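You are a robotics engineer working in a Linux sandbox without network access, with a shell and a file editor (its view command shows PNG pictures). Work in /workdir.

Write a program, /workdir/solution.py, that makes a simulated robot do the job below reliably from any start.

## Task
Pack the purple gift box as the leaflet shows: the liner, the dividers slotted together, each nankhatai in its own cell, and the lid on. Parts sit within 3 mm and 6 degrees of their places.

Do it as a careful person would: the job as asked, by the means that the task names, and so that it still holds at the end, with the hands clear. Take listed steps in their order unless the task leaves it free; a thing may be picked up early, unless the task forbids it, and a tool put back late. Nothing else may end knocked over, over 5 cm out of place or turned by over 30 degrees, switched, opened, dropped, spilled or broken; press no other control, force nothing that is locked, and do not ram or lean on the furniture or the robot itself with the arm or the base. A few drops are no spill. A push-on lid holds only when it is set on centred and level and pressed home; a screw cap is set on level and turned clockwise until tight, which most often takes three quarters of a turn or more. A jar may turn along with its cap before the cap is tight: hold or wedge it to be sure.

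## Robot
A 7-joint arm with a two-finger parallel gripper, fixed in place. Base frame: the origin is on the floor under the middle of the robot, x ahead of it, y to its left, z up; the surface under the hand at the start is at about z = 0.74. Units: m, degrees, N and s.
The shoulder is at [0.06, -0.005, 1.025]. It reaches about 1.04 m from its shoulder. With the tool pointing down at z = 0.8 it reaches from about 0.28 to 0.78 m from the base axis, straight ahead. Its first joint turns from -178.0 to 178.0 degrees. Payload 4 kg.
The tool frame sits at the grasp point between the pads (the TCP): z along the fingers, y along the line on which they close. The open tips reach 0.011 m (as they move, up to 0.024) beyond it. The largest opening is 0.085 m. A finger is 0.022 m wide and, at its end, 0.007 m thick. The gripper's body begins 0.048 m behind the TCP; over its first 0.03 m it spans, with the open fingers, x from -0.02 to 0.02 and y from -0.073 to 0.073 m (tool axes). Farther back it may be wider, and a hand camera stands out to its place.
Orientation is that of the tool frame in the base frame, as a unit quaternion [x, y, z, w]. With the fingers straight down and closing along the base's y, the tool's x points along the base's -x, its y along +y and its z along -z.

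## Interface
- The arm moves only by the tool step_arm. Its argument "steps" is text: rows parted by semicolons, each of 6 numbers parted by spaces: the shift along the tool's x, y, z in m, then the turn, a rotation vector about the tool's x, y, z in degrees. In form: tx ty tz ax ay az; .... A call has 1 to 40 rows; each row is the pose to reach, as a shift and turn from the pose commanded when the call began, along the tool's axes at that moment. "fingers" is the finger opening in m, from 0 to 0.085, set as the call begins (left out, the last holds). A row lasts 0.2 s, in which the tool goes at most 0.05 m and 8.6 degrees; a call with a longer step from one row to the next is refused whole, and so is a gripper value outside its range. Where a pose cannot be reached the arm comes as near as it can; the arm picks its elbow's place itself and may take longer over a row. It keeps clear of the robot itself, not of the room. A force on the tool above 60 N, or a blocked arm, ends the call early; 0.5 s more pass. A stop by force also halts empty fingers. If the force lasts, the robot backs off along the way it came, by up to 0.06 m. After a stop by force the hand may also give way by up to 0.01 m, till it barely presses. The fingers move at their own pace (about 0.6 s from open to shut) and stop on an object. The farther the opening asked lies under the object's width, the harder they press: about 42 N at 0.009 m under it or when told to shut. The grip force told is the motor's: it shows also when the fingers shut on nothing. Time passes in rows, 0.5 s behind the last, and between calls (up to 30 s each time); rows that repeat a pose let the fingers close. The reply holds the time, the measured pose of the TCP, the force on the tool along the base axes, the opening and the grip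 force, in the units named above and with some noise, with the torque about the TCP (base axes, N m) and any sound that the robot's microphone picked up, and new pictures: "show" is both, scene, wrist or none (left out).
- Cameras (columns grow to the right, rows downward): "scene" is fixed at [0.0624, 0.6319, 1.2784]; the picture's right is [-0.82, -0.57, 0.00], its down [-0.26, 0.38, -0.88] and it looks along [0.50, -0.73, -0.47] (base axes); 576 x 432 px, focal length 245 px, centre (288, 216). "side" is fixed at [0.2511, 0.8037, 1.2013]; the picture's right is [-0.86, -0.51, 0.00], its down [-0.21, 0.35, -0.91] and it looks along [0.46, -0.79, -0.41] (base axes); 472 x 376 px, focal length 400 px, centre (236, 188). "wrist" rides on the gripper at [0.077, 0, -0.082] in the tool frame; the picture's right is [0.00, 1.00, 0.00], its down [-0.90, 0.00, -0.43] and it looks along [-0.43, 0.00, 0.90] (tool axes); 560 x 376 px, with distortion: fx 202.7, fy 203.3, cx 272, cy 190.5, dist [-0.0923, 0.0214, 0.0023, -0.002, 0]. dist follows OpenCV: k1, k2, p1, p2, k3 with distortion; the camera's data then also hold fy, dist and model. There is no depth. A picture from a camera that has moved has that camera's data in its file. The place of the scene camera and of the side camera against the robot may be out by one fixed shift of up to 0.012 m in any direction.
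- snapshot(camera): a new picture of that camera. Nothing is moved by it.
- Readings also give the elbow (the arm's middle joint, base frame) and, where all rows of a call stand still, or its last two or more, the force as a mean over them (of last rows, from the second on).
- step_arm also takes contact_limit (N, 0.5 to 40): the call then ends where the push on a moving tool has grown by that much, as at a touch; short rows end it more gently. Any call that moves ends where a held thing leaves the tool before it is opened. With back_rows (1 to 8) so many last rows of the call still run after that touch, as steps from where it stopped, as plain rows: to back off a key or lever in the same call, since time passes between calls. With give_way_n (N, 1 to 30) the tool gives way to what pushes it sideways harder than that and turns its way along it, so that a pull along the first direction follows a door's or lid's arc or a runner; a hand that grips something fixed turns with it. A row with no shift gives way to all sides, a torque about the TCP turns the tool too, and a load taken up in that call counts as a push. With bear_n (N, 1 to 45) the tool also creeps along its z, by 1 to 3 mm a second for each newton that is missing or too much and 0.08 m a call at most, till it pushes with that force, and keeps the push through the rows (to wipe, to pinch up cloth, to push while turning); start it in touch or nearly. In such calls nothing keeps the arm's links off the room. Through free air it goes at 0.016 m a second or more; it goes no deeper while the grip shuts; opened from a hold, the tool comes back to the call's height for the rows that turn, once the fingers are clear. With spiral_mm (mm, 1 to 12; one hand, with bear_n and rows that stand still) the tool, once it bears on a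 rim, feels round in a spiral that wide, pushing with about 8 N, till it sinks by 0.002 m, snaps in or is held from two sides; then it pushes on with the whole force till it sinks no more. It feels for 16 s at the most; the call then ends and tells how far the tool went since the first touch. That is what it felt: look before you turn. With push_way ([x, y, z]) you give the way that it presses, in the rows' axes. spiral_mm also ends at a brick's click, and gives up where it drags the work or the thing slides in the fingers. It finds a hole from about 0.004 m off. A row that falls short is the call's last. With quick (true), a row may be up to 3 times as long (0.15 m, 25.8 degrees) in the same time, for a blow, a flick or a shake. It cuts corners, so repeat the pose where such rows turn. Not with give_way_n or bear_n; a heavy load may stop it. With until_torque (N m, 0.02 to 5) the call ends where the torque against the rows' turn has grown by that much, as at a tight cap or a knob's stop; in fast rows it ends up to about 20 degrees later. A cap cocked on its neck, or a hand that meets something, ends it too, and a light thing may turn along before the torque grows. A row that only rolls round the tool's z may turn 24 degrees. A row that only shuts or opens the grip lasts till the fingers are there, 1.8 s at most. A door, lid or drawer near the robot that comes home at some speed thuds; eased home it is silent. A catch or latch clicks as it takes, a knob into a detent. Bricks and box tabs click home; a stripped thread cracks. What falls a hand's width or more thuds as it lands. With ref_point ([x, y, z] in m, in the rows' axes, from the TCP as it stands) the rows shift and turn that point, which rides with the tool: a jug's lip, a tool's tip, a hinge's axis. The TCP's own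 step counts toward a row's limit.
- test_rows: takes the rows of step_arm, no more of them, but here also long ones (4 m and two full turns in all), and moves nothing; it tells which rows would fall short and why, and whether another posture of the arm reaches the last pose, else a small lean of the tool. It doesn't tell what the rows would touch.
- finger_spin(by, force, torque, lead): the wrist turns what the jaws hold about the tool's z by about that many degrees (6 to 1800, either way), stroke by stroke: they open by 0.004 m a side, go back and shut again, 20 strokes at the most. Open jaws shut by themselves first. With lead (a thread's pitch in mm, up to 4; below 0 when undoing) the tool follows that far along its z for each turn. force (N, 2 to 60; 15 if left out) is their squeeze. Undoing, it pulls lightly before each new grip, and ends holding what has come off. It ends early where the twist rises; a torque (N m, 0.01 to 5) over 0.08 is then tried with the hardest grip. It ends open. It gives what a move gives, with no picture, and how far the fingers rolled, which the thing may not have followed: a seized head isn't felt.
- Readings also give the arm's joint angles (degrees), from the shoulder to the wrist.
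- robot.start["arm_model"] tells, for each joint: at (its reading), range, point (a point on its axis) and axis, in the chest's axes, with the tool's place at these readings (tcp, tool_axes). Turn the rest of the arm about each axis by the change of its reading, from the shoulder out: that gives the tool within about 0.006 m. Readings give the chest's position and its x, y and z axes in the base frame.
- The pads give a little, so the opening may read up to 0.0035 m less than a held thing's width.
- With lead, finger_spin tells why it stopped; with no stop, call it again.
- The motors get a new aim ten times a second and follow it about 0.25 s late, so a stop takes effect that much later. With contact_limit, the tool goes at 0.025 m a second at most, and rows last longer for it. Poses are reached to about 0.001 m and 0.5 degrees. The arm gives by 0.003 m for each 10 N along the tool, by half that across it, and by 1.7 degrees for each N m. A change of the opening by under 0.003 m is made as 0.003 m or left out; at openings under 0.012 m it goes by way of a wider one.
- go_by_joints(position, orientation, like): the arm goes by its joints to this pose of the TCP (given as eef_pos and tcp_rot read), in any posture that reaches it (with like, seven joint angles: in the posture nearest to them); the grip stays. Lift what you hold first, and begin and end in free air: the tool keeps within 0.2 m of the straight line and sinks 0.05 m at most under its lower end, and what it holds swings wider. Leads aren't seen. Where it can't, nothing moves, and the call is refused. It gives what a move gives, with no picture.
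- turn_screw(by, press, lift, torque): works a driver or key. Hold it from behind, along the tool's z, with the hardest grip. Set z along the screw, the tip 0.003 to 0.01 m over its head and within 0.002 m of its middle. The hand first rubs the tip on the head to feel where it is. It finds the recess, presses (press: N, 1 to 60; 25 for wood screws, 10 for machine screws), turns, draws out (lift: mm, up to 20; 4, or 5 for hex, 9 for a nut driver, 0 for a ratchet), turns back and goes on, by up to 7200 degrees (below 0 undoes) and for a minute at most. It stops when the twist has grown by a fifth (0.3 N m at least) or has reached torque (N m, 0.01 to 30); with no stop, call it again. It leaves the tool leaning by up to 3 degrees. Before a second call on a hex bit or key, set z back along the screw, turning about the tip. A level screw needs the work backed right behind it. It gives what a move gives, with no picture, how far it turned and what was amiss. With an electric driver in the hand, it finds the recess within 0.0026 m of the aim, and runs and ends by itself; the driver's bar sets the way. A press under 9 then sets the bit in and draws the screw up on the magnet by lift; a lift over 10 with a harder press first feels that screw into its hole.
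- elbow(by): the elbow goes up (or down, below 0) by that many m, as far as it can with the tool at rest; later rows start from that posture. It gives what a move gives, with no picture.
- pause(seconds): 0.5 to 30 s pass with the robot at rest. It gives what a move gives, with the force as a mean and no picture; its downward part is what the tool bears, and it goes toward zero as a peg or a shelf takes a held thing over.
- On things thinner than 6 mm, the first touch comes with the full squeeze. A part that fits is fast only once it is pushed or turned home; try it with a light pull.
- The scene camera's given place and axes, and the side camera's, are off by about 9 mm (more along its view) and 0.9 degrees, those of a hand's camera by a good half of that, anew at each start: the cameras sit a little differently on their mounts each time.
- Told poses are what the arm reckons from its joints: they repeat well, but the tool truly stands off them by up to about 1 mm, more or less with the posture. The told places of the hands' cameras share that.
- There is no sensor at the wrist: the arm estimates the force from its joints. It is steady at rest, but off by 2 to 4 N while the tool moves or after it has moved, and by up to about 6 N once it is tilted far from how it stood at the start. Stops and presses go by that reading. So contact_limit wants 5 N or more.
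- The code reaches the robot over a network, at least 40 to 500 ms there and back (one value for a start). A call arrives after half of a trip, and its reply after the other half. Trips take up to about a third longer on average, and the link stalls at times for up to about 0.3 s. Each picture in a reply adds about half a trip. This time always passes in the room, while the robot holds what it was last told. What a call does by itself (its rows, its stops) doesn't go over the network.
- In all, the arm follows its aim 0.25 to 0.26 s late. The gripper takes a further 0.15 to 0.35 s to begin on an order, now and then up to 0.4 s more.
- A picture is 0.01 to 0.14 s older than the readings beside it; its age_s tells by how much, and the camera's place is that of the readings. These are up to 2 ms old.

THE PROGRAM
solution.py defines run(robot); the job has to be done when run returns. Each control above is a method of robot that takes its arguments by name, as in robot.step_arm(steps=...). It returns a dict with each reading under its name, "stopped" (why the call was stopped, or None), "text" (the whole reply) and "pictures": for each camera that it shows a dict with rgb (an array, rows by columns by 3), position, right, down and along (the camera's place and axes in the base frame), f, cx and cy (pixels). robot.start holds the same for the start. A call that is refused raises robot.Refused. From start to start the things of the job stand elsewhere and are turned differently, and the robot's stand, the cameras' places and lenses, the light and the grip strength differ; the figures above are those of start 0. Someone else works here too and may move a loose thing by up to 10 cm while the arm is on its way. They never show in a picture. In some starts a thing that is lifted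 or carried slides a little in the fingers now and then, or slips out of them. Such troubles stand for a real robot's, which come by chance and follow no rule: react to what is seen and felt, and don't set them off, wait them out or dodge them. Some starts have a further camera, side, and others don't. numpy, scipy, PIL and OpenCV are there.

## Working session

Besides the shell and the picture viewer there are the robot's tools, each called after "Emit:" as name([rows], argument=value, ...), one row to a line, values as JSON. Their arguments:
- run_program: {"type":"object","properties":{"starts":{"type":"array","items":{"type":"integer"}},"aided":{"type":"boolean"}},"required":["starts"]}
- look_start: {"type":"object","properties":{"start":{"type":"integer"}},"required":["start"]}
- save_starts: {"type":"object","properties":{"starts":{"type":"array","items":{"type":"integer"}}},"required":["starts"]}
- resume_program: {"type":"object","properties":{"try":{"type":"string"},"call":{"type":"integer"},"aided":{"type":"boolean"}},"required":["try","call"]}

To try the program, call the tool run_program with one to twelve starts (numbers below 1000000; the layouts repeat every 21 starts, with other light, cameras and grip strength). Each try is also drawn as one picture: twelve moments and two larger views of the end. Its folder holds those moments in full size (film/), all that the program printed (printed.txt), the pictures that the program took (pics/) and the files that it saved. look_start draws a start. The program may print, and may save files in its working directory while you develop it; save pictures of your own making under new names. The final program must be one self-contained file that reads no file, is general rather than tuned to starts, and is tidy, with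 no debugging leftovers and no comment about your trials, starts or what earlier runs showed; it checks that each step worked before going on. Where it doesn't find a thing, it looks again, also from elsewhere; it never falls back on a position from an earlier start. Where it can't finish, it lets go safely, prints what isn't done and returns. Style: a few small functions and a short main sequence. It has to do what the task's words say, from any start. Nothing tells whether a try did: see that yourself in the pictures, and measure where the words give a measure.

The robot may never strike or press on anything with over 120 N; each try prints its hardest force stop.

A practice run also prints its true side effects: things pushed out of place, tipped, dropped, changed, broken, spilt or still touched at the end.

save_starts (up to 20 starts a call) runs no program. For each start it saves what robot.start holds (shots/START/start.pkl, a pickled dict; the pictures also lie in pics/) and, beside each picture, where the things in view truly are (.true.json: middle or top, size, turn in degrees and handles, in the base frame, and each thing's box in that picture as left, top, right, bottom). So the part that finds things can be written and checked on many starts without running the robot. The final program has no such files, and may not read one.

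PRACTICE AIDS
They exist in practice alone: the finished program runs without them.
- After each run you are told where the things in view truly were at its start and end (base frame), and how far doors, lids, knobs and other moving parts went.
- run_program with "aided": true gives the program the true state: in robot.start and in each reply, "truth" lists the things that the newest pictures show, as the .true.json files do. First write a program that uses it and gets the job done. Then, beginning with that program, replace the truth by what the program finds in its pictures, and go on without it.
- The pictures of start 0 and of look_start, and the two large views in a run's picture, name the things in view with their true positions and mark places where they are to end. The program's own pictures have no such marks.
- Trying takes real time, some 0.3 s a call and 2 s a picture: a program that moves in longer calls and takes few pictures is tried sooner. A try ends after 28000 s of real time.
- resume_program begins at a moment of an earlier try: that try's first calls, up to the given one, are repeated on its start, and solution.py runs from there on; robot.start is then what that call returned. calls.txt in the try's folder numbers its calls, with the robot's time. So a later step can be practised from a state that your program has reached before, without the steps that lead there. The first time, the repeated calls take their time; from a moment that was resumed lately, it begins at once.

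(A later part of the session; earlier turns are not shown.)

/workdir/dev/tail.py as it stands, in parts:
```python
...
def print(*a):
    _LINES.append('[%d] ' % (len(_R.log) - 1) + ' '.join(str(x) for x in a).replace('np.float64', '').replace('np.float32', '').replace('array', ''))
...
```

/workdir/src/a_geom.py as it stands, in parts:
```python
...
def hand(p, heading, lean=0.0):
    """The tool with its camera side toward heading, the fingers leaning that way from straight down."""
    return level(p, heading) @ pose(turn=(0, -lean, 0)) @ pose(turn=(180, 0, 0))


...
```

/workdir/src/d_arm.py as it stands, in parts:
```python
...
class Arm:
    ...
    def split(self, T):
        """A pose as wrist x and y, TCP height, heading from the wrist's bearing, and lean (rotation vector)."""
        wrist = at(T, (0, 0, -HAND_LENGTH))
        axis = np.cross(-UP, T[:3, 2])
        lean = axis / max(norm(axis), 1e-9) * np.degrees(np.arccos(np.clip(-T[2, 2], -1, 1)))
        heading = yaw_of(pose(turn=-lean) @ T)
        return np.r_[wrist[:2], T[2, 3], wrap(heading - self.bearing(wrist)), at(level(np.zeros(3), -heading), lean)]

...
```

View /workdir/v/a.png

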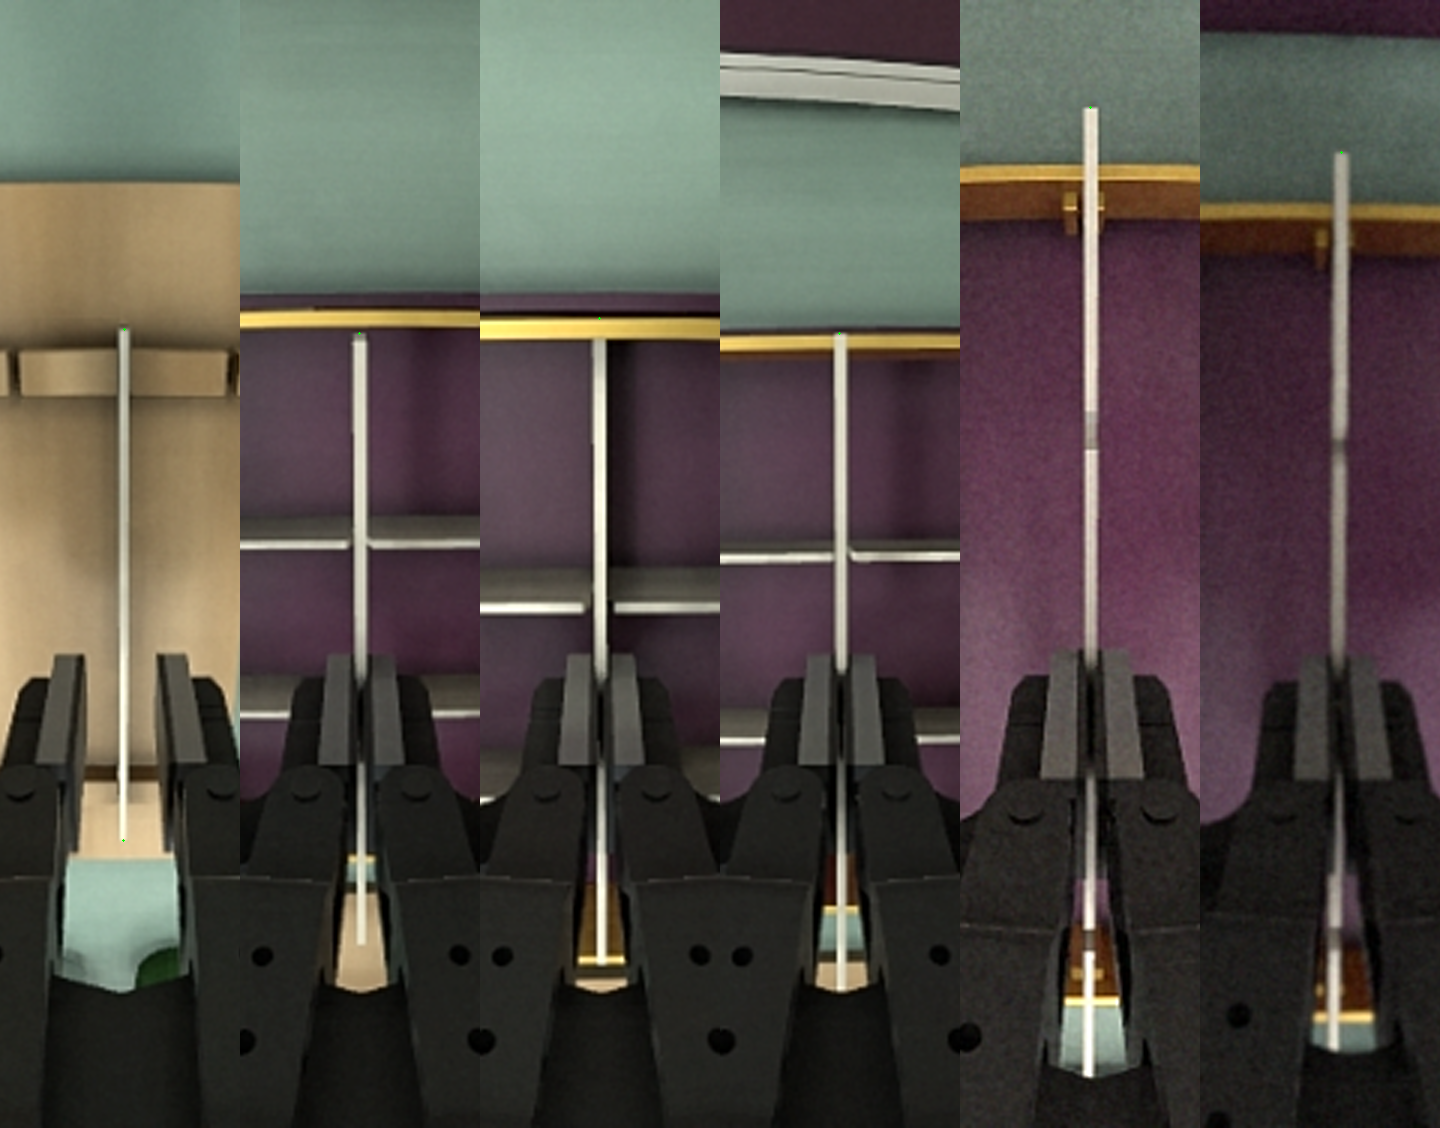

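```bash
cd /workdir && cat > dev/land.py <<'E'
import sys,glob,re,numpy as np
rows=[]
for d in sorted(glob.glob(f'/workdir/runs/{sys.argv[1]}*')):
    for l in open(d+'/notes.txt'):
        n=[float(x) for x in re.findall(r'-?\d+\.\d*(?:e-?\d+)?',l)]
        if ' cake [' in l:
            if np.hypot(n[0]-n[3],n[1]-n[4])>0.012: print(d[14:],'moved?',l[:70])
        if ' plan ' in l: plan=n
        if 'in hand' in l: hand=n
        if 'landed' in l and len(n)>5: rows.append((round(np.hypot(n[4],n[5]),2),d[-2:],l.split()[0],'lean',plan[1],'drop',plan[4],'miss',n[1:3],'land',n[4:6],'hand',hand[1:3],hand[-1]))
for r in sorted(rows)[::-1][:int(sys.argv[2])]: print(*r)
E
python3 dev/land.py 011 12; grep -h ' plan ' runs/011*/notes.txt | awk '{print $5}' | tr '\n' ' '
```

```text
2.02 51 [203] lean 4.0 drop 12.98 miss [-1.287, -1.151] land [-1.091, -1.695] hand [-0.062, 0.556] 2.1
2.02 45 [145] lean 48.0 drop 12.113 miss [-0.01, -0.744] land [1.035, 1.73] hand [0.473, 0.013] 2.1
1.82 51 [170] lean 8.0 drop 11.575 miss [1.349, -0.154] land [1.721, -0.591] hand [-0.212, 0.674] 2.2
1.35 56 [122] lean 0.0 drop 12.248 miss [0.244, -0.407] land [1.258, -0.478] hand [0.273, 0.488] 1.5
1.06 56 [178] lean 0.0 drop 10.248 miss [0.428, 1.018] land [-0.044, 1.06] hand [0.222, 0.115] 1.2
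1.06 56 [111] lean 4.0 drop 12.98 miss [0.033, -1.269] land [0.044, -1.06] hand [-1.236, 0.298] 1.6
0.9 56 [211] lean 4.0 drop 6.98 miss [0.017, 0.174] land [-0.89, 0.14] hand [-0.01, 0.559] 2.3
0.79 56 [133] lean 16.0 drop 11.69 miss [-0.186, 0.685] land [-0.383, 0.691] hand [0.011, 0.25] 1.5
0.79 51 [148] lean 16.0 drop 10.174 miss [0.174, -0.568] land [0.21, -0.762] hand [-0.26, 0.42] 2.0
0.79 42 [177] lean 32.0 drop 9.983 miss [0.246, -0.248] land [0.768, 0.189] hand [-0.209, 0.045] 2.3
0.75 45 [199] lean 8.0 drop 10.872 miss [0.115, -0.235] land [0.75, -0.013] hand [-0.0, -0.0] 1.9
0.75 42 [155] lean 0.0 drop 12.248 miss [-0.142, -0.367] land [-0.06, -0.748] hand [0.246, -0.045] 2.4
0. 4. 12. 0. 0. 0. 32. 0. 0. 0. 4. 0. 0. 0. 48. 0. 0. 4. 8. 0. 0. 4. 12. 50.547 0. 55.636 0. 34.41 4. 68.473 69.581 4. 0. 16. 0. 4. 0. 4. 
```

```bash
cd /workdir && ls -la . src dev && wc -l src/*.py && cat src/a_geom.py src/b_view.py
```

```text
.:
total 100
drwxr-xr-x 10 agent agent  4096 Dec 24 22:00 .
drwxr-xr-x 22 root  root   4096 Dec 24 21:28 ..
drwxr-xr-x  2 agent agent  4096 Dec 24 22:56 __pycache__
drwxr-xr-x  2 agent agent  4096 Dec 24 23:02 dev
drwxr-xr-x  2 agent agent  4096 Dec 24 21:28 pics
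drwxr-xr-x 34 agent agent  4096 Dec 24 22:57 runs
drwxr-xr-x 22 agent agent  4096 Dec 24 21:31 shots
-rw-r--r--  1 agent agent   867 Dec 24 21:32 show.py
-rw-r--r--  1 agent agent 56883 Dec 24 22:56 solution.py
drwxr-xr-x  2 agent agent  4096 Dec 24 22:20 src
drwxr-xr-x  3 agent agent  4096 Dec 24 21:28 start0
drwxr-xr-x  2 agent agent  4096 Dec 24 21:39 v

dev:
total 144
drwxr-xr-x  2 agent agent 4096 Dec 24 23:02 .
drwxr-xr-x 10 agent agent 4096 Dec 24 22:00 ..
-rw-r--r--  1 agent agent  973 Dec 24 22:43 an.py
-rw-r--r--  1 agent agent 5160 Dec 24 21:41 ba0.py
-rwxr-xr-x  1 agent agent  165 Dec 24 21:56 build.sh
-rw-r--r--  1 agent agent 6602 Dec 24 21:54 cal.pkl
-rw-r--r--  1 agent agent 1235 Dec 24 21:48 col.py
-rw-r--r--  1 agent agent 2985 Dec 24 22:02 e1.py
-rw-r--r--  1 agent agent 1454 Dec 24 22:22 e2.py
-rw-r--r--  1 agent agent 2229 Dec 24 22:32 e3.py
-rw-r--r--  1 agent agent 1062 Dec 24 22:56 e4.py
-rw-r--r--  1 agent agent 1282 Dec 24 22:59 inhand.py
-rw-r--r--  1 agent agent  625 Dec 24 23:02 land.py
-rw-r--r--  1 agent agent 1023 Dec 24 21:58 lay.py
-rw-r--r--  1 agent agent 1512 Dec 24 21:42 lib0.py
-rw-r--r--  1 agent agent  752 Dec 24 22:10 load.py
-rw-r--r--  1 agent agent  977 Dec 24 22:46 mk.py
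-rw-r--r--  1 agent agent  712 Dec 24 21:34 mont.py
-rw-r--r--  1 agent agent  533 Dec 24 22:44 moves.py
-rw-r--r--  1 agent agent  499 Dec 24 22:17 ov.py
-rw-r--r--  1 agent agent 1833 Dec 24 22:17 rl.py
-rw-r--r--  1 agent agent  772 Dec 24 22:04 showlog.py
-rw-r--r--  1 agent agent  842 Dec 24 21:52 t1.py
-rw-r--r--  1 agent agent  457 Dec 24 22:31 t10.py
-rw-r--r--  1 agent agent  564 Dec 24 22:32 t11.py
-rw-r--r--  1 agent agent 1585 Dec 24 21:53 t2.py
-rw-r--r--  1 agent agent  996 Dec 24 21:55 t3.py
-rw-r--r--  1 agent agent 1181 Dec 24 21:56 t4.py
-rw-r--r--  1 agent agent 1754 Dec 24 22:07 t5.py
-rw-r--r--  1 agent agent  367 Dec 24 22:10 t6.py
-rw-r--r--  1 agent agent 1444 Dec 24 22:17 t7.py
-rw-r--r--  1 agent agent 1020 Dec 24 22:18 t8.py
-rw-r--r--  1 agent agent 1425 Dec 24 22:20 t9.py
-rw-r--r--  1 agent agent 1958 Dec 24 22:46 tail.py

src:
total 68
drwxr-xr-x  2 agent agent  4096 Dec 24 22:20 .
drwxr-xr-x 10 agent agent  4096 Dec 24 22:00 ..
-rw-r--r--  1 agent agent  4590 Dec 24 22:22 a_geom.py
-rw-r--r--  1 agent agent  6842 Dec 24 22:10 b_view.py
-rw-r--r--  1 agent agent  8156 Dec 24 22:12 c_edges.py
-rw-r--r--  1 agent agent  5408 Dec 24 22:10 d_arm.py
-rw-r--r--  1 agent agent  6716 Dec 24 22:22 e_bench.py
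-rw-r--r--  1 agent agent  7226 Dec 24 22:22 f_parts.py
-rw-r--r--  1 agent agent 11249 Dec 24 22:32 g_cakes.py
  139 src/a_geom.py
  149 src/b_view.py
  167 src/c_edges.py
  118 src/d_arm.py
  126 src/e_bench.py
  165 src/f_parts.py
  229 src/g_cakes.py
 1093 total
"""Packs the gift box: liner, long and short dividers, twelve nankhatai, lid."""
from functools import cache

import cv2
import numpy as np
from scipy.ndimage import gaussian_filter1d, map_coordinates
from scipy.optimize import least_squares
from scipy.spatial.transform import Rotation

# ---------------------------------------------------------------- the parts (m)
TABLE = 0.74
BOX = (0.220, 0.168, 0.016)
LINER = (0.2126, 0.1606, 0.024)
LID = (0.220, 0.168, 0.023)
LONG, SHORT = (0.205, 0.002, 0.018), (0.153, 0.002, 0.018)
RACK = (0.21, 0.14, 0.006)
LEAFLET = (0.427, 0.30)
SLOPE = np.array([0.0, 0.5, 0.866])  # up the leaflet's face, in its own frame
CAKE = (0.042, 0.042, 0.028)
WALL, FLOOR = 0.003, 0.004
PITCH = 0.052
UP = np.array([0.0, 0.0, 1.0])


class Trouble(Exception):
    """A step that did not work."""


# ---------------------------------------------------------------- poses as 4 x 4 matrices
def pose(p=(0, 0, 0), turn=(0, 0, 0)):
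    """A shift and a turn (rotation vector, degrees)."""
    T = np.eye(4)
    T[:3, :3] = Rotation.from_rotvec(turn, degrees=True).as_matrix()
    T[:3, 3] = p
    return T


def level(p, yaw):
    return pose(p, (0, 0, yaw))


def hand(p, heading, lean=0.0):
    """The tool with its camera side toward heading, the fingers leaning that way from straight down."""
    return level(p, heading) @ pose(turn=(0, -lean, 0)) @ pose(turn=(180, 0, 0))


def pinch(p, heading, lean, gap):
    """The tool with its finger tips, at this opening, on either side of p."""
    return hand(p, heading, lean) @ pose((0, 0, -tip_of(gap)))


def inv(T):
    return np.linalg.inv(T)


def at(T, points):
    return np.asarray(points, float) @ T[:3, :3].T + T[:3, 3]


def raised(T, dz):
    return pose((0, 0, dz)) @ T


def turn_of(T):
    return Rotation.from_matrix(T[:3, :3]).as_rotvec(degrees=True)


def yaw_of(T):
    return np.degrees(np.arctan2(T[1, 0], T[0, 0]))


def tilt_of(T):
    return np.degrees(np.arccos(min(T[2, 2], 1.0)))


def wrap(angle, period=360.0):
    return (angle + period / 2) % period - period / 2


def norm(v):
    return np.linalg.norm(v, axis=-1)


def tip_of(gap):
    """How far the finger tips reach beyond the TCP at this opening."""
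    return np.sqrt(0.0575 ** 2 - (gap / 2 - 0.0057) ** 2) - 0.033


def hand_blocks(gap):
    """The fingers, their links and the palm as (low, high) corners in the tool frame."""
    y, z = gap / 2, tip_of(gap)
    blocks = [((-0.02, -0.04, -0.085), (0.02, 0.04, -0.048))]
    for x, y0, y1, z0, z1 in ((0.011, y, y + 0.008, z - 0.018, z), (0.011, y, y + 0.013, z - 0.036, z - 0.018),
                              (0.0195, y - 0.002, y + 0.03, z - 0.06, z - 0.036),
                              (0.0195, min(y, 0.012), 0.073, -0.085, z - 0.052)):
        blocks += [((-x, y0, z0), (x, y1, z1)), ((-x, -y1, z0), (x, -y0, z1))]
    return blocks


@cache
def hand_points(gap):
    """Points all over the hand, its camera and the wrist."""
    blocks = hand_blocks(gap) + [((0.04, -0.025, -0.115), (0.112, 0.025, -0.068)),
                                 ((-0.058, -0.02, -0.125), (0.04, 0.02, -0.082)),
                                 ((0.0, -0.046, -0.16), (0.085, 0.046, -0.125)),
                                 ((-0.042, -0.042, -0.3), (0.042, 0.042, -0.085))]
    points = []
    for low, high in blocks:
        spacing = 0.006 if high[2] > -0.02 else 0.014
        ticks = [np.linspace(a, b, 2 + int((b - a) / spacing)) for a, b in zip(low, high)]
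        grid = np.stack(np.meshgrid(*ticks), -1).reshape(-1, 3)
        points.append(grid[np.any((grid == low) | (grid == high), 1)])
    return np.concatenate(points)


def corners(size):
    return np.array([(x * size[0] / 2, y * size[1] / 2, 0) for x in (-1, 1) for y in (-1, 1)])


def solid_blocks(size):
    return [((-size[0] / 2, -size[1] / 2, 0), (size[0] / 2, size[1] / 2, size[2]))]


def wall_blocks(size):
    a, b, h = size[0] / 2, size[1] / 2, size[2]
    return [((-a, -b, 0), (a, WALL - b, h)), ((-a, b - WALL, 0), (a, b, h)),
            ((-a, -b, 0), (WALL - a, b, h)), ((a - WALL, -b, 0), (a, b, h))]


def shadowed(eye, points, T, blocks, margin):
    """Which points the blocks (in frame T) hide from the eye."""
    origin = at(inv(T), eye)
    way = at(inv(T), points) - origin + 1e-12
    hit = np.zeros(way.shape[:-1], bool)
    for low, high in blocks:
        a, b = (np.array(low) - margin - origin) / way, (np.array(high) + margin - origin) / way
        near, far = np.minimum(a, b).max(-1), np.maximum(a, b).min(-1)
        hit |= (near < far) & (near < 1) & (far > 0)
    return hit


# ---------------------------------------------------------------- pictures
class Eye:
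    """The hand camera's mount and white balance, both refined while the job runs."""

    def __init__(self):
        self.told = self.mount = pose((0.077, 0, -0.0817), (0, -25.5, 0)) @ pose(turn=(0, 0, 90))
        self.white = np.ones(3, np.float32)


def tool_of(reply):
    return pose(reply['eef_pos'], Rotation.from_quat(reply['tcp_rot']).as_rotvec(degrees=True))


def camera_of(picture):
    axes = np.c_[picture['right'], picture['down'], picture['along']]
    return pose(picture['position'], Rotation.from_matrix(axes).as_rotvec(degrees=True))


def chroma(rgb):
    """Log ratios red/green and blue/green, and the log of green."""
    logs = np.log(rgb + 6)
    return logs[..., 0] - logs[..., 1], logs[..., 2] - logs[..., 1], logs[..., 1]


class View:
    """A picture of the hand camera, with the tool's pose."""

    def __init__(self, reply, eye):
        self.picture, self.eye = reply['pictures']['wrist'], eye
        self.raw = self.picture['rgb'].astype(np.float32)
        self.gap = reply['finger_gap']
        self.reading = tool_of(reply)

    @property
    def tool(self):
        T = camera_of(self.picture) @ inv(self.eye.told)  # the camera's axes are told more finely
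        T[:3, 3] = self.reading[:3, 3]
        return T

    @property
    def camera(self):
        return self.tool @ self.eye.mount

    @property
    def rgb(self):
        return (self.raw + 6) * self.eye.white - 6

    def pixels(self, local):
        """Pixels of points given in the camera's frame; far outside for those behind it."""
        p = self.picture
        depth = np.maximum(local[..., 2], 1e-3)
        x, y = local[..., 0] / depth, local[..., 1] / depth
        k1, k2, p1, p2, k3 = p.get('dist', np.zeros(5))
        r = x * x + y * y
        s = 1 + r * (k1 + r * (k2 + r * k3))
        return np.stack([p['cx'] + p['f'] * (x * s + 2 * p1 * x * y + p2 * (r + 2 * x * x)),
                         p['cy'] + p.get('fy', p['f']) * (y * s + p1 * (r + 2 * y * y) + 2 * p2 * x * y)], -1)

    def project(self, points):
        return self.pixels(at(inv(self.camera), points))

    def framed(self, points, border=4):
        uv = self.project(points)
        return np.all((uv > border) & (uv < np.array(self.raw.shape[1::-1]) - 1 - border), -1)

    def sees(self, points, screens=(), border=4):
        """Which points are in the picture and hidden neither by the hand nor by screens (pose, blocks, margin)."""
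        seen = self.framed(points, border)
        for T, blocks, margin in [(self.tool, hand_blocks(self.gap), 0.002), *screens]:
            seen[seen] = ~shadowed(self.camera[:3, 3], points[seen], T, blocks, margin)
        return seen

    def sample(self, image, points):
        uv = np.clip(self.project(points), -9, 9999).astype(np.float32)
        return cv2.remap(image, uv[..., 0], uv[..., 1], cv2.INTER_LINEAR)

    def colours(self):
        """Masks of the colours that the things have."""
        a, b, light = chroma(np.maximum(cv2.GaussianBlur(self.rgb, (0, 0), 0.8), 0))
        table = (np.hypot(a + 0.15, b + 0.07) < 0.1) & (a < -0.07) & (light > 3.5)
        light = light - (np.median(light[table]) if table.sum() > 2000 else 4.8)
        return dict(
            table=table,
            purple=(a > 0.15) & (b > 0.3 * a) & (light < -0.25),
            gold=(b < -0.35) & (a > -0.02) & (a < -0.3 * b),
            knob=(b < -0.8) & (a > 0.25),
            wood=(a > 0.1) & (b < -1.05 * a) & (b > -3 * a) & (b > -0.7),
            pistachio=(b < -0.3) & (a < -0.02),
            rose=(a > 0.2) & (b > -0.25 * a) & ((b < 0.3 * a) & (light > -0.7) | (a > 0.55) & (b < 0.45 * a)),
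            cocoa=(a > 0.14) & (b < -0.3 * a) & (b > -1.05 * a) & (light < -0.1))


def balance(eye, views):
    """Sets the white balance by the green table top."""
    a, b, light = chroma(np.concatenate([cv2.blur(v.raw, (5, 5))[::3, ::3] for v in views]))
    green = (a < -0.02) & (a > -0.4) & (a + b < -0.12) & (b > -0.35) & (light > 3.8)
    if green.sum() < 500:
        raise Trouble('the table is not in view')
    eye.white = np.exp([-0.15 - np.median(a[green]), 0, -0.07 - np.median(b[green])]).astype(np.float32)


class Plan:
    """Colour masks of several views, laid over a level plane and seen from above."""

    def __init__(self, views, centre, half, height, step):
        self.step = step
        ticks = np.arange(-half, half, step)
        x, y = np.meshgrid(centre[0] + ticks, centre[1] + ticks)
        self.points = np.dstack([x, y, np.full_like(x, height)])
        self.masks, total = {}, 1e-6
        for view in views:
            weight = view.sees(self.points) / norm(self.points - view.camera[:3, 3]) ** 6
            total = total + weight
            for name, mask in view.colours().items():
                self.masks[name] = self.masks.get(name, 0) + weight * view.sample(mask.astype(np.float32), self.points)
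        self.masks = {name: (mask / total).astype(np.float32) for name, mask in self.masks.items()}
        self.seen = (total > 1e-5).astype(np.float32)

    def rectangle(self, terms, size):
        """The level pose and score of the best match. A term is (image, from, to, weight): the image's mean
        over the band between these two distances outside the rectangle's outline."""
        n = int(np.hypot(*size[:2]) / 2 / self.step) + 8
        x, y = np.meshgrid(*[np.arange(-n, n + 1) * self.step] * 2)
        best = (None, -np.inf)
        for yaw in range(0, 180, 3):
            c, s = np.cos(np.radians(yaw)), np.sin(np.radians(yaw))
            out = np.maximum(abs(c * x + s * y) - size[0] / 2, abs(c * y - s * x) - size[1] / 2)
            score = 0
            for image, lo, hi, weight in terms:
                band = ((out > lo) & (out <= hi)).astype(np.float32)
                score = score + weight * cv2.filter2D(image, -1, band / band.sum(), borderType=cv2.BORDER_CONSTANT)
            i = np.unravel_index(score.argmax(), score.shape)
            if score[i] > best[1]:
                best = (level((*self.points[i][:2], TABLE), yaw), score[i])
        return best

    def find(self, name):
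        m = self.masks
        size, least, terms = {
            'box': (BOX, 0.7, [(m['purple'], -1, 0, 1), (m['purple'], 0.004, 0.016, -0.5), (m['knob'], -1, -0.06, -3)]),
            'lid': (LID, 0.9, [(m['purple'], -0.05, 0, 1), (m['purple'], 0.004, 0.016, -0.5), (m['knob'], -1, -0.06, 2)]),
            'liner': (LINER, 0.2, [(m['gold'], -0.007, 0.004, 1), (m['gold'], -1, -0.025, -1)]),
            'rack': (RACK, 0.4, [(m['wood'], -1, 0, 1), (m['wood'], 0.004, 0.016, -1), (m['table'], 0.004, 0.016, 0.2)]),
        }[name]
        T, score = self.rectangle(terms, size)
        self.score = score
        return T if score > least else None
```

```bash
cd /workdir && cat src/c_edges.py src/d_arm.py
```

```text
# ---------------------------------------------------------------- fitting parts to their edges
GREEN, GREENISH, YELLOW, GOLD, WHITE = (0, 1, 0), (-0.6, 1, -0.4), (0.6, 0.4, -1), (1, 0, -0.5), (0, 0, 1)
PURPLE, LIGHT, PAPER = (0.7, 0, 0.7), (0.3, 0.4, 0.3), (1, -0.6, 0)


class Edge:
    """Points on a part's edge. The channel rises toward `across`; with a width, it is a bright strip.
    The edge counts only where the camera is on the side that `side` points to."""

    def __init__(self, points, along, across, channel, width=0.0, side=(0, 0, 0)):
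        self.points = np.array(points, float).reshape(-1, 3)
        self.along, self.across, self.side = (np.broadcast_to(np.array(v, float), self.points.shape)
                                              for v in (along, across, side))
        self.channel, self.width = np.array(channel, np.float32), width


def outline(size, z, channel, inset=0.0, rise=1, side=0, width=0.0):
    """The four sides of a rectangle; rise and side are +1 for outward and -1 for inward."""
    edges = []
    for out in np.array([(1, 0, 0), (-1, 0, 0), (0, 1, 0), (0, -1, 0)]):
        along = np.cross(UP, out)
        reach, half = abs(out[:2]) @ size[:2] / 2 - inset, abs(along[:2]) @ size[:2] / 2 - inset - 0.007
        points = out * reach + UP * z + np.outer(np.linspace(-half, half, int(half / 0.002)), along)
        edges.append(Edge(points, along, out * rise, channel, width, out * side))
    return edges


def find_edge(view, T, edge, window, screens):
    """Looks across an edge for it: the part's points that are in sight, where they show, the normals
    in the picture, and which of them were found."""
    world, R = at(T, edge.points), T[:3, :3]
    keep = np.sum((view.camera[:3, 3] - world) * (edge.side @ R.T), 1) >= 0.01 * norm(edge.side)
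    keep[keep] = view.sees(world[keep], screens)
    if not keep.any():
        return None
    world = world[keep]
    uv = view.project(world)
    tangent = view.project(world + 1e-4 * edge.along[keep] @ R.T) - uv
    tangent /= norm(tangent)[:, None]
    normal = tangent[:, ::-1] * (1, -1)
    scale = np.sum((view.project(world + 1e-4 * edge.across[keep] @ R.T) - uv) * normal, 1) / 1e-4
    normal *= np.sign(scale)[:, None]
    half = np.maximum(abs(scale) * edge.width / 2, 0.9) * (edge.width > 0)
    steps = np.arange(-window, window + 0.01, 0.25)
    image = view.rgb @ edge.channel

    def slope(shift):
        s = np.arange(-window - 2, window + 2.01, 0.25) + shift[:, None]
        grid = (uv[:, None, None] + s[..., None, None] * normal[:, None, None]
                + np.arange(-1, 2)[:, None] * tangent[:, None, None])
        profile = map_coordinates(image, [grid[..., 1], grid[..., 0]], order=1, mode='nearest').mean(2)
        return 4 * gaussian_filter1d(profile, 2, axis=1, order=1)[:, 8:-8]

    flanks = [slope(-half), -slope(half)] if edge.width else [slope(half)]
    score = np.min(flanks, 0) + 0.3 * np.mean(flanks, 0)
    peak = (score * (1 - 0.3 * (steps / window) ** 2)).argmax(1)
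    rows, offset, found = np.arange(len(uv)), 0, True
    for flank in flanks:
        near = np.where(abs(np.arange(len(steps)) - peak[:, None]) <= 3, flank, -np.inf).argmax(1)
        i = np.clip(near, 1, len(steps) - 2)
        a, b, c = flank[rows, i - 1], flank[rows, i], flank[rows, i + 1]
        found = found & (b > 2.5) & (b >= a) & (b >= c)
        offset = offset + (steps[i] + np.clip(0.125 * (a - c) / np.minimum(a - 2 * b + c, -1e-6), -0.2, 0.2))
    return edge.points[keep], uv + normal * (offset / len(flanks))[:, None], normal, found


class Sighting:
    """All the edge points of a part that one view shows."""

    def __init__(self, view, T, edges, window, screens=()):
        hits = [h for h in (find_edge(view, T, e, window, screens) for e in edges) if h]
        hits.append((np.zeros((0, 3)), np.zeros((0, 2)), np.zeros((0, 2)), np.zeros(0, bool)))
        points, uv, normal, found = (np.concatenate(column) for column in zip(*hits))
        self.view, self.expected = view, len(points)
        self.points, self.uv, self.normal = points[found], uv[found], normal[found]

    def errors(self, in_camera):
        return np.sum((self.view.pixels(at(in_camera, self.points)) - self.uv) * self.normal, 1)

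    def share(self, T):
        """The share of the expected points that lie where this pose puts them."""
        return np.sum(abs(self.errors(inv(self.view.camera) @ T)) < 0.8) / max(self.expected, 12)


def nudge(x):
    """A pose from millimetres and degrees."""
    return pose(np.asarray(x[:3]) / 1000, x[3:6])


def solve(errors, x, slack, window):
    """Robust least squares of pixel errors, with x held near zero within its slack."""
    scale = max(0.25, window / 6)

    def cost(x):
        e = errors(x)
        return np.r_[np.sign(e) * np.sqrt(np.log1p((e / scale) ** 2)) * scale, x / slack]
    return least_squares(cost, x, x_scale=np.minimum(slack, 1), max_nfev=15).x


FLAT = np.array([30, 30, 1e-3, 1e-3, 1e-3, 10])
STANDING = np.array([30, 30, 2, 0.3, 0.3, 10])
LOOSE = np.array([30, 30, 20, 10, 10, 10])


def fit(view, T, edges, slack=FLAT, screens=(), windows=(7, 4, 2, 1.5)):
    """The pose near T that best explains a part's edges, and the share of edge points that agree."""
    x, in_camera = np.zeros(6), inv(view.camera) @ T
    for window in windows:
        sighting = Sighting(view, T @ nudge(x), edges, window, screens)
        x = solve(lambda x: sighting.errors(in_camera @ nudge(x)), x, slack, window)
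    return T @ nudge(x), sighting.share(T @ nudge(x))


def shell_edges(size):
    """The outline of a purple box or lid against the table."""
    return outline(size, size[2], GREENISH, side=-1) + outline(size, 0, GREEN, side=1)


def divider_edges(size, edge_on):
    """A divider's top with its two ends: a bright strip when seen edge on, else the side away from the camera."""
    half, top = size[0] / 2, size[2]
    x = np.arange(0.008 - half, half - 0.007, 0.002)
    line = np.outer(x[abs(wrap(x - (size == SHORT) * PITCH / 2, PITCH)) > 0.005], (1, 0, 0)) + top * UP
    ends = [Edge([(end * half, 0, top)] * 6, (0, 1, 0), (-end, 0, 0), WHITE) for end in (-1, 1)]
    if edge_on:
        return ends + [Edge(line, (1, 0, 0), (0, 1, 0), WHITE, size[1])]
    return ends + [Edge(line + (0, y * size[1] / 2, 0), (1, 0, 0), (0, -y, 0), WHITE, side=(0, -y, 0)) for y in (-1, 1)]


def leaflet_edges():
    half = LEAFLET[0] / 2
    sides = [Edge((end * half, 0, 0) + np.outer(np.linspace(0.01, 0.15, 30), SLOPE), SLOPE, (-end, 0, 0), PAPER)
             for end in (-1, 1)]
    return sides + [Edge(np.outer(np.linspace(-half, half, 80), (1, 0, 0)), (1, 0, 0), SLOPE, PAPER)]


BOX_EDGES = (shell_edges(BOX) + outline(BOX, BOX[2], PURPLE, inset=WALL, side=-1)
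             + outline(BOX, BOX[2], PURPLE, rise=-1, side=1))
RIM_EDGES = outline(LINER, LINER[2], GOLD, inset=WALL / 2, width=WALL)
LINER_EDGES = (RIM_EDGES + outline(LINER, 0, YELLOW, rise=-1, side=1)
               + outline(LINER, 0, YELLOW, inset=WALL, side=-1))
LID_LINE = outline((0.2, 0.1483), LID[2], LIGHT, width=0.0012)
LID_EDGES = shell_edges(LID) + LID_LINE


def calibrate(eye, views, parts):
    """Refines the camera's mount from views of parts (pose, edges) on the table.
    Gives the parts' poses and the share of edge points that agree."""
    x = np.zeros(7 + 3 * len(parts))
    slack = np.r_[30, 30, 30, 3, 3, 3, 3, [30, 30, 10] * len(parts)]
    tools = [view.tool for view in views]

    def poses(x):
        return [T @ nudge([dx, dy, x[6], 0, 0, yaw]) for (T, _), (dx, dy, yaw) in zip(parts, x[7:].reshape(-1, 3))]

    def errors(x):
        mount, placed = eye.told @ nudge(x), poses(x)
        return np.concatenate([s.errors(inv(tool @ mount) @ T)
                               for tool, row in zip(tools, sightings) for s, T in zip(row, placed)])

    for window in (12, 8, 5, 3, 2, 1.5):
        sightings = [[Sighting(view, T, edges, window) for T, (_, edges) in zip(poses(x), parts)] for view in views]
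        x = solve(errors, x, slack, window)
        eye.mount = eye.told @ nudge(x)
    return poses(x), min(row[0].share(poses(x)[0]) for row in sightings)


# ---------------------------------------------------------------- the arm
HAND_LENGTH = 0.31   # from the wrist's centre to the TCP
REACH = 0.722        # from the shoulder to the wrist's centre, with the elbow still a little bent


class Arm:
    def __init__(self, robot):
        self.robot, self.reply = robot, robot.start
        self.aim = self.tool
        self.eye = Eye()
        self.shoulder = np.array(robot.start['chest position']) + robot.start['arm_model']['point'][1]

    @property
    def tool(self):
        return tool_of(self.reply)

    @property
    def gap(self):
        return self.reply['finger_gap']

    def bearing(self, p):
        return np.degrees(np.arctan2(p[1] - self.shoulder[1], p[0] - self.shoulder[0]))

    def stretch(self, T):
        return norm(at(T, (0, 0, -HAND_LENGTH)) - self.shoulder)

    def reaches(self, *poses, reach=REACH):
        return all(0.3 < self.stretch(T) < reach and abs(self.split(T)[3]) < 135 for T in poses)

    def drawn_in(self, T):
        """T, shifted on the level toward the shoulder as far as the reach needs."""
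        arm = at(T, (0, 0, -HAND_LENGTH)) - self.shoulder
        excess = max(0.0, 1 - np.sqrt(REACH ** 2 - arm[2] ** 2) / norm(arm[:2]))
        return pose((*(-excess * arm[:2]), 0)) @ T

    def polar(self, radius, bearing, z):
        return at(level((*self.shoulder[:2], z), bearing), (radius, 0, 0))

    def split(self, T):
        """A pose as wrist x and y, TCP height, heading from the wrist's bearing, and lean (rotation vector)."""
        wrist = at(T, (0, 0, -HAND_LENGTH))
        axis = np.cross(-UP, T[:3, 2])
        lean = axis / max(norm(axis), 1e-9) * np.degrees(np.arccos(np.clip(-T[2, 2], -1, 1)))
        heading = yaw_of(pose(turn=-lean) @ T)
        return np.r_[wrist[:2], T[2, 3], wrap(heading - self.bearing(wrist)), at(level(np.zeros(3), -heading), lean)]

    def join(self, v):
        T = level(np.zeros(3), self.bearing(v) + v[3]) @ pose(turn=v[4:]) @ pose(turn=(180, 0, 0))
        T[:3, 3] = *(v[:2] + HAND_LENGTH * T[:2, 2]), v[2]
        return T

    def between(self, A, B, pace):
        """Row poses from A to B that stay within reach and never wind the wrist up."""
        a, b = self.split(A), self.split(B)
        for n in range(1, 400):
            poses = [A] + [self.join(a + (b - a) * (i + 1) / n) for i in range(n)]
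            steps = [inv(P) @ Q for P, Q in zip(poses, poses[1:])]
            if all(norm(S[:3, 3]) <= pace * 1.001 and norm(turn_of(S)) <= min(8.2, 400 * pace) for S in steps):
                break
        return poses[1:]

    def step(self, poses, **options):
        """One call. Tells whether it ran to its end."""
        rows = [np.r_[S[:3, 3], turn_of(S)] for S in (inv(self.aim) @ T for T in poses)]
        self.reply = self.robot.step_arm(steps='; '.join(' '.join(f'{v:.6f}' for v in row) for row in rows), **options)
        if self.reply['stopped'] or 'out of reach' in self.reply['text']:
            print('   STOP', self.reply['stopped'], '|', self.reply['text'].split('time:')[0][:200])
            self.aim = self.tool
            return False
        miss = inv(poses[-1]) @ self.tool
        follow = 0.25 * (norm(miss[:3, 3]) < 0.0015)  # keeps the aim from drifting off the robot's own
        self.aim = poses[-1] @ pose(follow * miss[:3, 3], follow * turn_of(miss))
        return True

    def attempt(self, *waypoints, pace=0.045, rest=1, show='none', **options):
        """Goes through the waypoints. Tells whether it got to the last."""
        poses = [self.aim]
        for T in waypoints:
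            poses += self.between(poses[-1], T, pace)
        poses = poses[1:] + [poses[-1]] * rest
        while poses:
            batch, poses = poses[:30], poses[30:]
            if not self.step(batch, show='none' if poses else show, **options):
                return False
        return True

    def move(self, *waypoints, **options):
        if not self.attempt(*waypoints, **options):
            raise Trouble(f"the arm stopped short: {self.reply['stopped'] or 'out of reach'}")

    def look(self, *waypoints, **options):
        self.move(*(waypoints or [self.aim]), rest=2, show='wrist', **options)
        return View(self.reply, self.eye)

    def grip(self, opening):
        self.step([self.aim] * 5, fingers=opening)

    def settle(self, T, points, tolerance=0.0003):
        """The joints stick a little: comes to T afresh until these points of the tool stand true in plan."""
        bias = np.zeros(3)
        for attempt in range(14):
            side = (-1) ** attempt
            aside = pose((0, 0, 0.004)) @ T @ pose((0.002 * side, 0.002 * side, 0), (0, 0, 2.5 * side))
            self.move(aside, pose(bias) @ T, pace=0.01, rest=2)
            miss = (at(self.tool, points) - at(T, points))[:, :2]
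            if abs(miss).max() < tolerance * (1 + attempt / 10):
                break
            bias[:2] -= 0.3 * miss.mean(0)
        print('   settle', attempt, (miss * 1e3).round(2).tolist())

    def unfold(self, T):
        """Goes to T with the elbow up and the wrist in the middle of its range."""
        like = [-self.bearing(T[:3, 3]), 10, 0, 100, 0, 40, 0]
        self.reply = self.robot.go_by_joints(position=T[:3, 3].tolist(), like=like,
                                             orientation=Rotation.from_matrix(T[:3, :3]).as_quat().tolist())
        self.aim = self.tool
```

```bash
cd /workdir && cat src/e_bench.py
```

```text
# ---------------------------------------------------------------- the bench: where things are, and ways between them
CARRY = 0.845   # the TCP's height on the way
EDGES = dict(box=BOX_EDGES, liner=LINER_EDGES, lid=LID_EDGES, rim=RIM_EDGES)


class Bench:
    def __init__(self, arm):
        self.arm, self.where = arm, {}
        self.cakes, self.packed = [], []

    def solids(self):
        """The poses and blocks of the things that a hand has to keep clear of."""
        rim = self.where['rim']
        grid = [(rim @ level((0, y * PITCH, 0), 0), solid_blocks(LONG)) for y in (-0.5, 0.5)]
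        grid += [(rim @ level((x * PITCH, 0, 0), 90), solid_blocks(SHORT)) for x in (-1, 0, 1)]
        return grid + [(rim, wall_blocks(LINER)), (raised(rim, -FLOOR), wall_blocks(BOX)),
                       (self.where['rack'], solid_blocks((*RACK[:2], 0.016))), (self.where['lid'], solid_blocks(LID))]

    def overview(self):
        """Pictures of the whole table."""
        arm = self.arm
        bearings = sorted((60, 20, -20), key=lambda b: abs(b - arm.bearing(arm.aim[:3, 3])))
        return [arm.look(hand(arm.polar(0.43, b, 1.1), b, 32)) for b in sorted(bearings, reverse=bearings[0] > 0)]

    def survey(self):
        arm = self.arm
        arm.unfold(hand(arm.polar(0.43, 60, 1.1), 60, 32))
        views = self.overview()
        balance(arm.eye, views)
        plan = Plan(views, (0.6, 0.1), 0.72, TABLE + 0.012, 0.004)
        for name in ('box', 'liner', 'lid', 'rack'):
            self.where[name] = plan.find(name)
            if self.where[name] is None:
                raise Trouble(f'the {name} is not to be seen')
        self.leaflet = find_leaflet(views + self.calibrate(), self.where['box'], self.where['rack'])
        self.where['lid'][2, 3] = self.where['box'][2, 3]
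        return views

    def calibrate(self):
        arm, box = self.arm, self.where['box']
        bearing = arm.bearing(box[:3, 3])
        spot = level(arm.polar(min(norm(box[:2, 3] - arm.shoulder[:2]), 0.72), bearing, 0), bearing)
        views = [arm.look(hand(at(spot, p), bearing + heading, lean)) for p, heading, lean in (
            ((-0.08, 0, 0.89), -100, 0), ((-0.04, -0.04, 0.88), -50, 25), ((-0.01, 0, 0.86), 0, 30),
            ((-0.07, 0, 0.89), 0, 0), ((-0.04, 0.04, 0.88), 50, 25), ((-0.08, 0, 0.89), 100, 0))]
        poses, share = calibrate(arm.eye, views, [(self.where[name], EDGES[name]) for name in ('box', 'liner')])
        self.where['box'], self.where['liner'] = poses
        print('cal', share, (inv(arm.eye.told) @ arm.eye.mount)[:3, 3] * 1e3, poses[0][:3, 3], yaw_of(poses[0]))
        return views

    def track(self, name, view, screens=()):
        """Measures a thing anew in this view. Tells whether it was there."""
        T = self.where[name]
        for fresh in (False, True):
            if fresh:
                found = Plan([view], T[:3, 3], 0.26, T[2, 3] + 0.015, 0.004).find(name.replace('rim', 'liner'))
                if found is None:
                    return False
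                T = level((*found[:2, 3], T[2, 3]), yaw_of(T) + wrap(yaw_of(found) - yaw_of(T), 180))
            fitted, share = fit(view, T, EDGES[name], FLAT, screens, (12, 7, 4, 2, 1.5) if fresh else (7, 4, 2, 1.5))
            print('   track', name, '%.2f' % share, (fitted[:3, 3] - self.where[name][:3, 3]) * 1e3, '%.2f' % wrap(yaw_of(fitted) - yaw_of(self.where[name])))
            if share > 0.6:
                self.where[name] = fitted
                return True
        return False

    def above(self, p, height=0.12):
        """A pose from which the camera looks down on p."""
        bearing = self.arm.bearing(p)
        lean = np.clip(20 + 130 * (norm(p[:2] - self.arm.shoulder[:2]) - 0.75), 20, 50)
        return self.in_front(hand(at(level(p, bearing), (-0.05, 0, height)), bearing, lean))

    def locate(self, name):
        """Goes to look at a thing, and looks for it if it has been moved."""
        for height in (0.14, 0.26):
            if self.track(name, self.look(self.above(self.where[name][:3, 3], height))):
                return self.where[name]
        raise Trouble(f'the {name} is not to be seen')

    def off_leaflet(self, points):
        """The distance of points from the leaflet and the space behind it."""
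        p = at(inv(self.leaflet), points)
        return np.maximum(abs(p[..., 0]) - LEAFLET[0] / 2, p @ np.cross((1, 0, 0), SLOPE))

    def in_front(self, T):
        """T, drawn back until the hand is in reach and in front of the leaflet's plane."""
        ahead = at(inv(self.leaflet) @ T, hand_points(0.085)) @ np.cross((1, 0, 0), SLOPE)
        return self.arm.drawn_in(pose(self.leaflet[:3, 1] * min(0.0, ahead.min() - 0.015) / SLOPE[2]) @ T)

    def way(self, T):
        """Waypoints to T: up, across in front of the leaflet, and down."""
        arm = self.arm
        if norm((inv(arm.aim) @ T)[:3, 3]) < 0.035 and norm(turn_of(inv(arm.aim) @ T)) < 8:
            return [T]
        start, end = (raised(P, max(0.0, CARRY - P[2, 3])) for P in (arm.aim, T))
        points = [arm.drawn_in(start), self.in_front(start), self.in_front(end), arm.drawn_in(end)]
        return [P for P, Q in zip(points, [arm.aim] + points) if not np.allclose(P, Q) and not np.allclose(P, T)] + [T]

    def go(self, T, **options):
        self.arm.move(*self.way(T), **options)

    def look(self, T, **options):
        return self.arm.look(*self.way(T), **options)


def find_leaflet(views, box, rack):
    """The leaflet's pose. It stands behind the box, as seen from the rack."""
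    behind = box if at(inv(box), rack[:3, 3])[1] < 0 else box @ level((0, 0, 0), 180)
    along, up = np.linspace(-1, 1, 15) * LEAFLET[0] / 2, np.linspace(0.01, 0.08, 6)
    rim = [np.outer(along, (1, 0, 0))] + [x * np.array((1, 0, 0)) + np.outer(up, SLOPE) for x in along[[0, -1]]]
    out = np.repeat([-SLOPE, (-1, 0, 0), (1, 0, 0)], [len(r) for r in rim], 0) * 0.008
    poses = np.array([behind @ level((x, y, 0), yaw) for x in np.arange(-0.16, 0.16, 0.008)
                      for y in np.arange(0.08, 0.28, 0.008) for yaw in range(-24, 25, 3)])
    score = 0
    for view in views:
        table = view.colours()['table'].astype(np.float32)
        inner, outer = (np.einsum('nij,kj->nki', poses[:, :3, :3], np.concatenate(rim) + s * out) + poses[:, None, :3, 3]
                        for s in (-1, 1))
        score = score + np.sum((view.sample(table, outer) - view.sample(table, inner)) * view.framed(outer), 1)
    T = poses[score.argmax()]
    view = max(views, key=lambda v: Sighting(v, T, leaflet_edges(), 1).expected)
    T, share = fit(view, T, leaflet_edges())
    print('leaflet', share, T[:3, 3], yaw_of(T), score.max())
    return T
```

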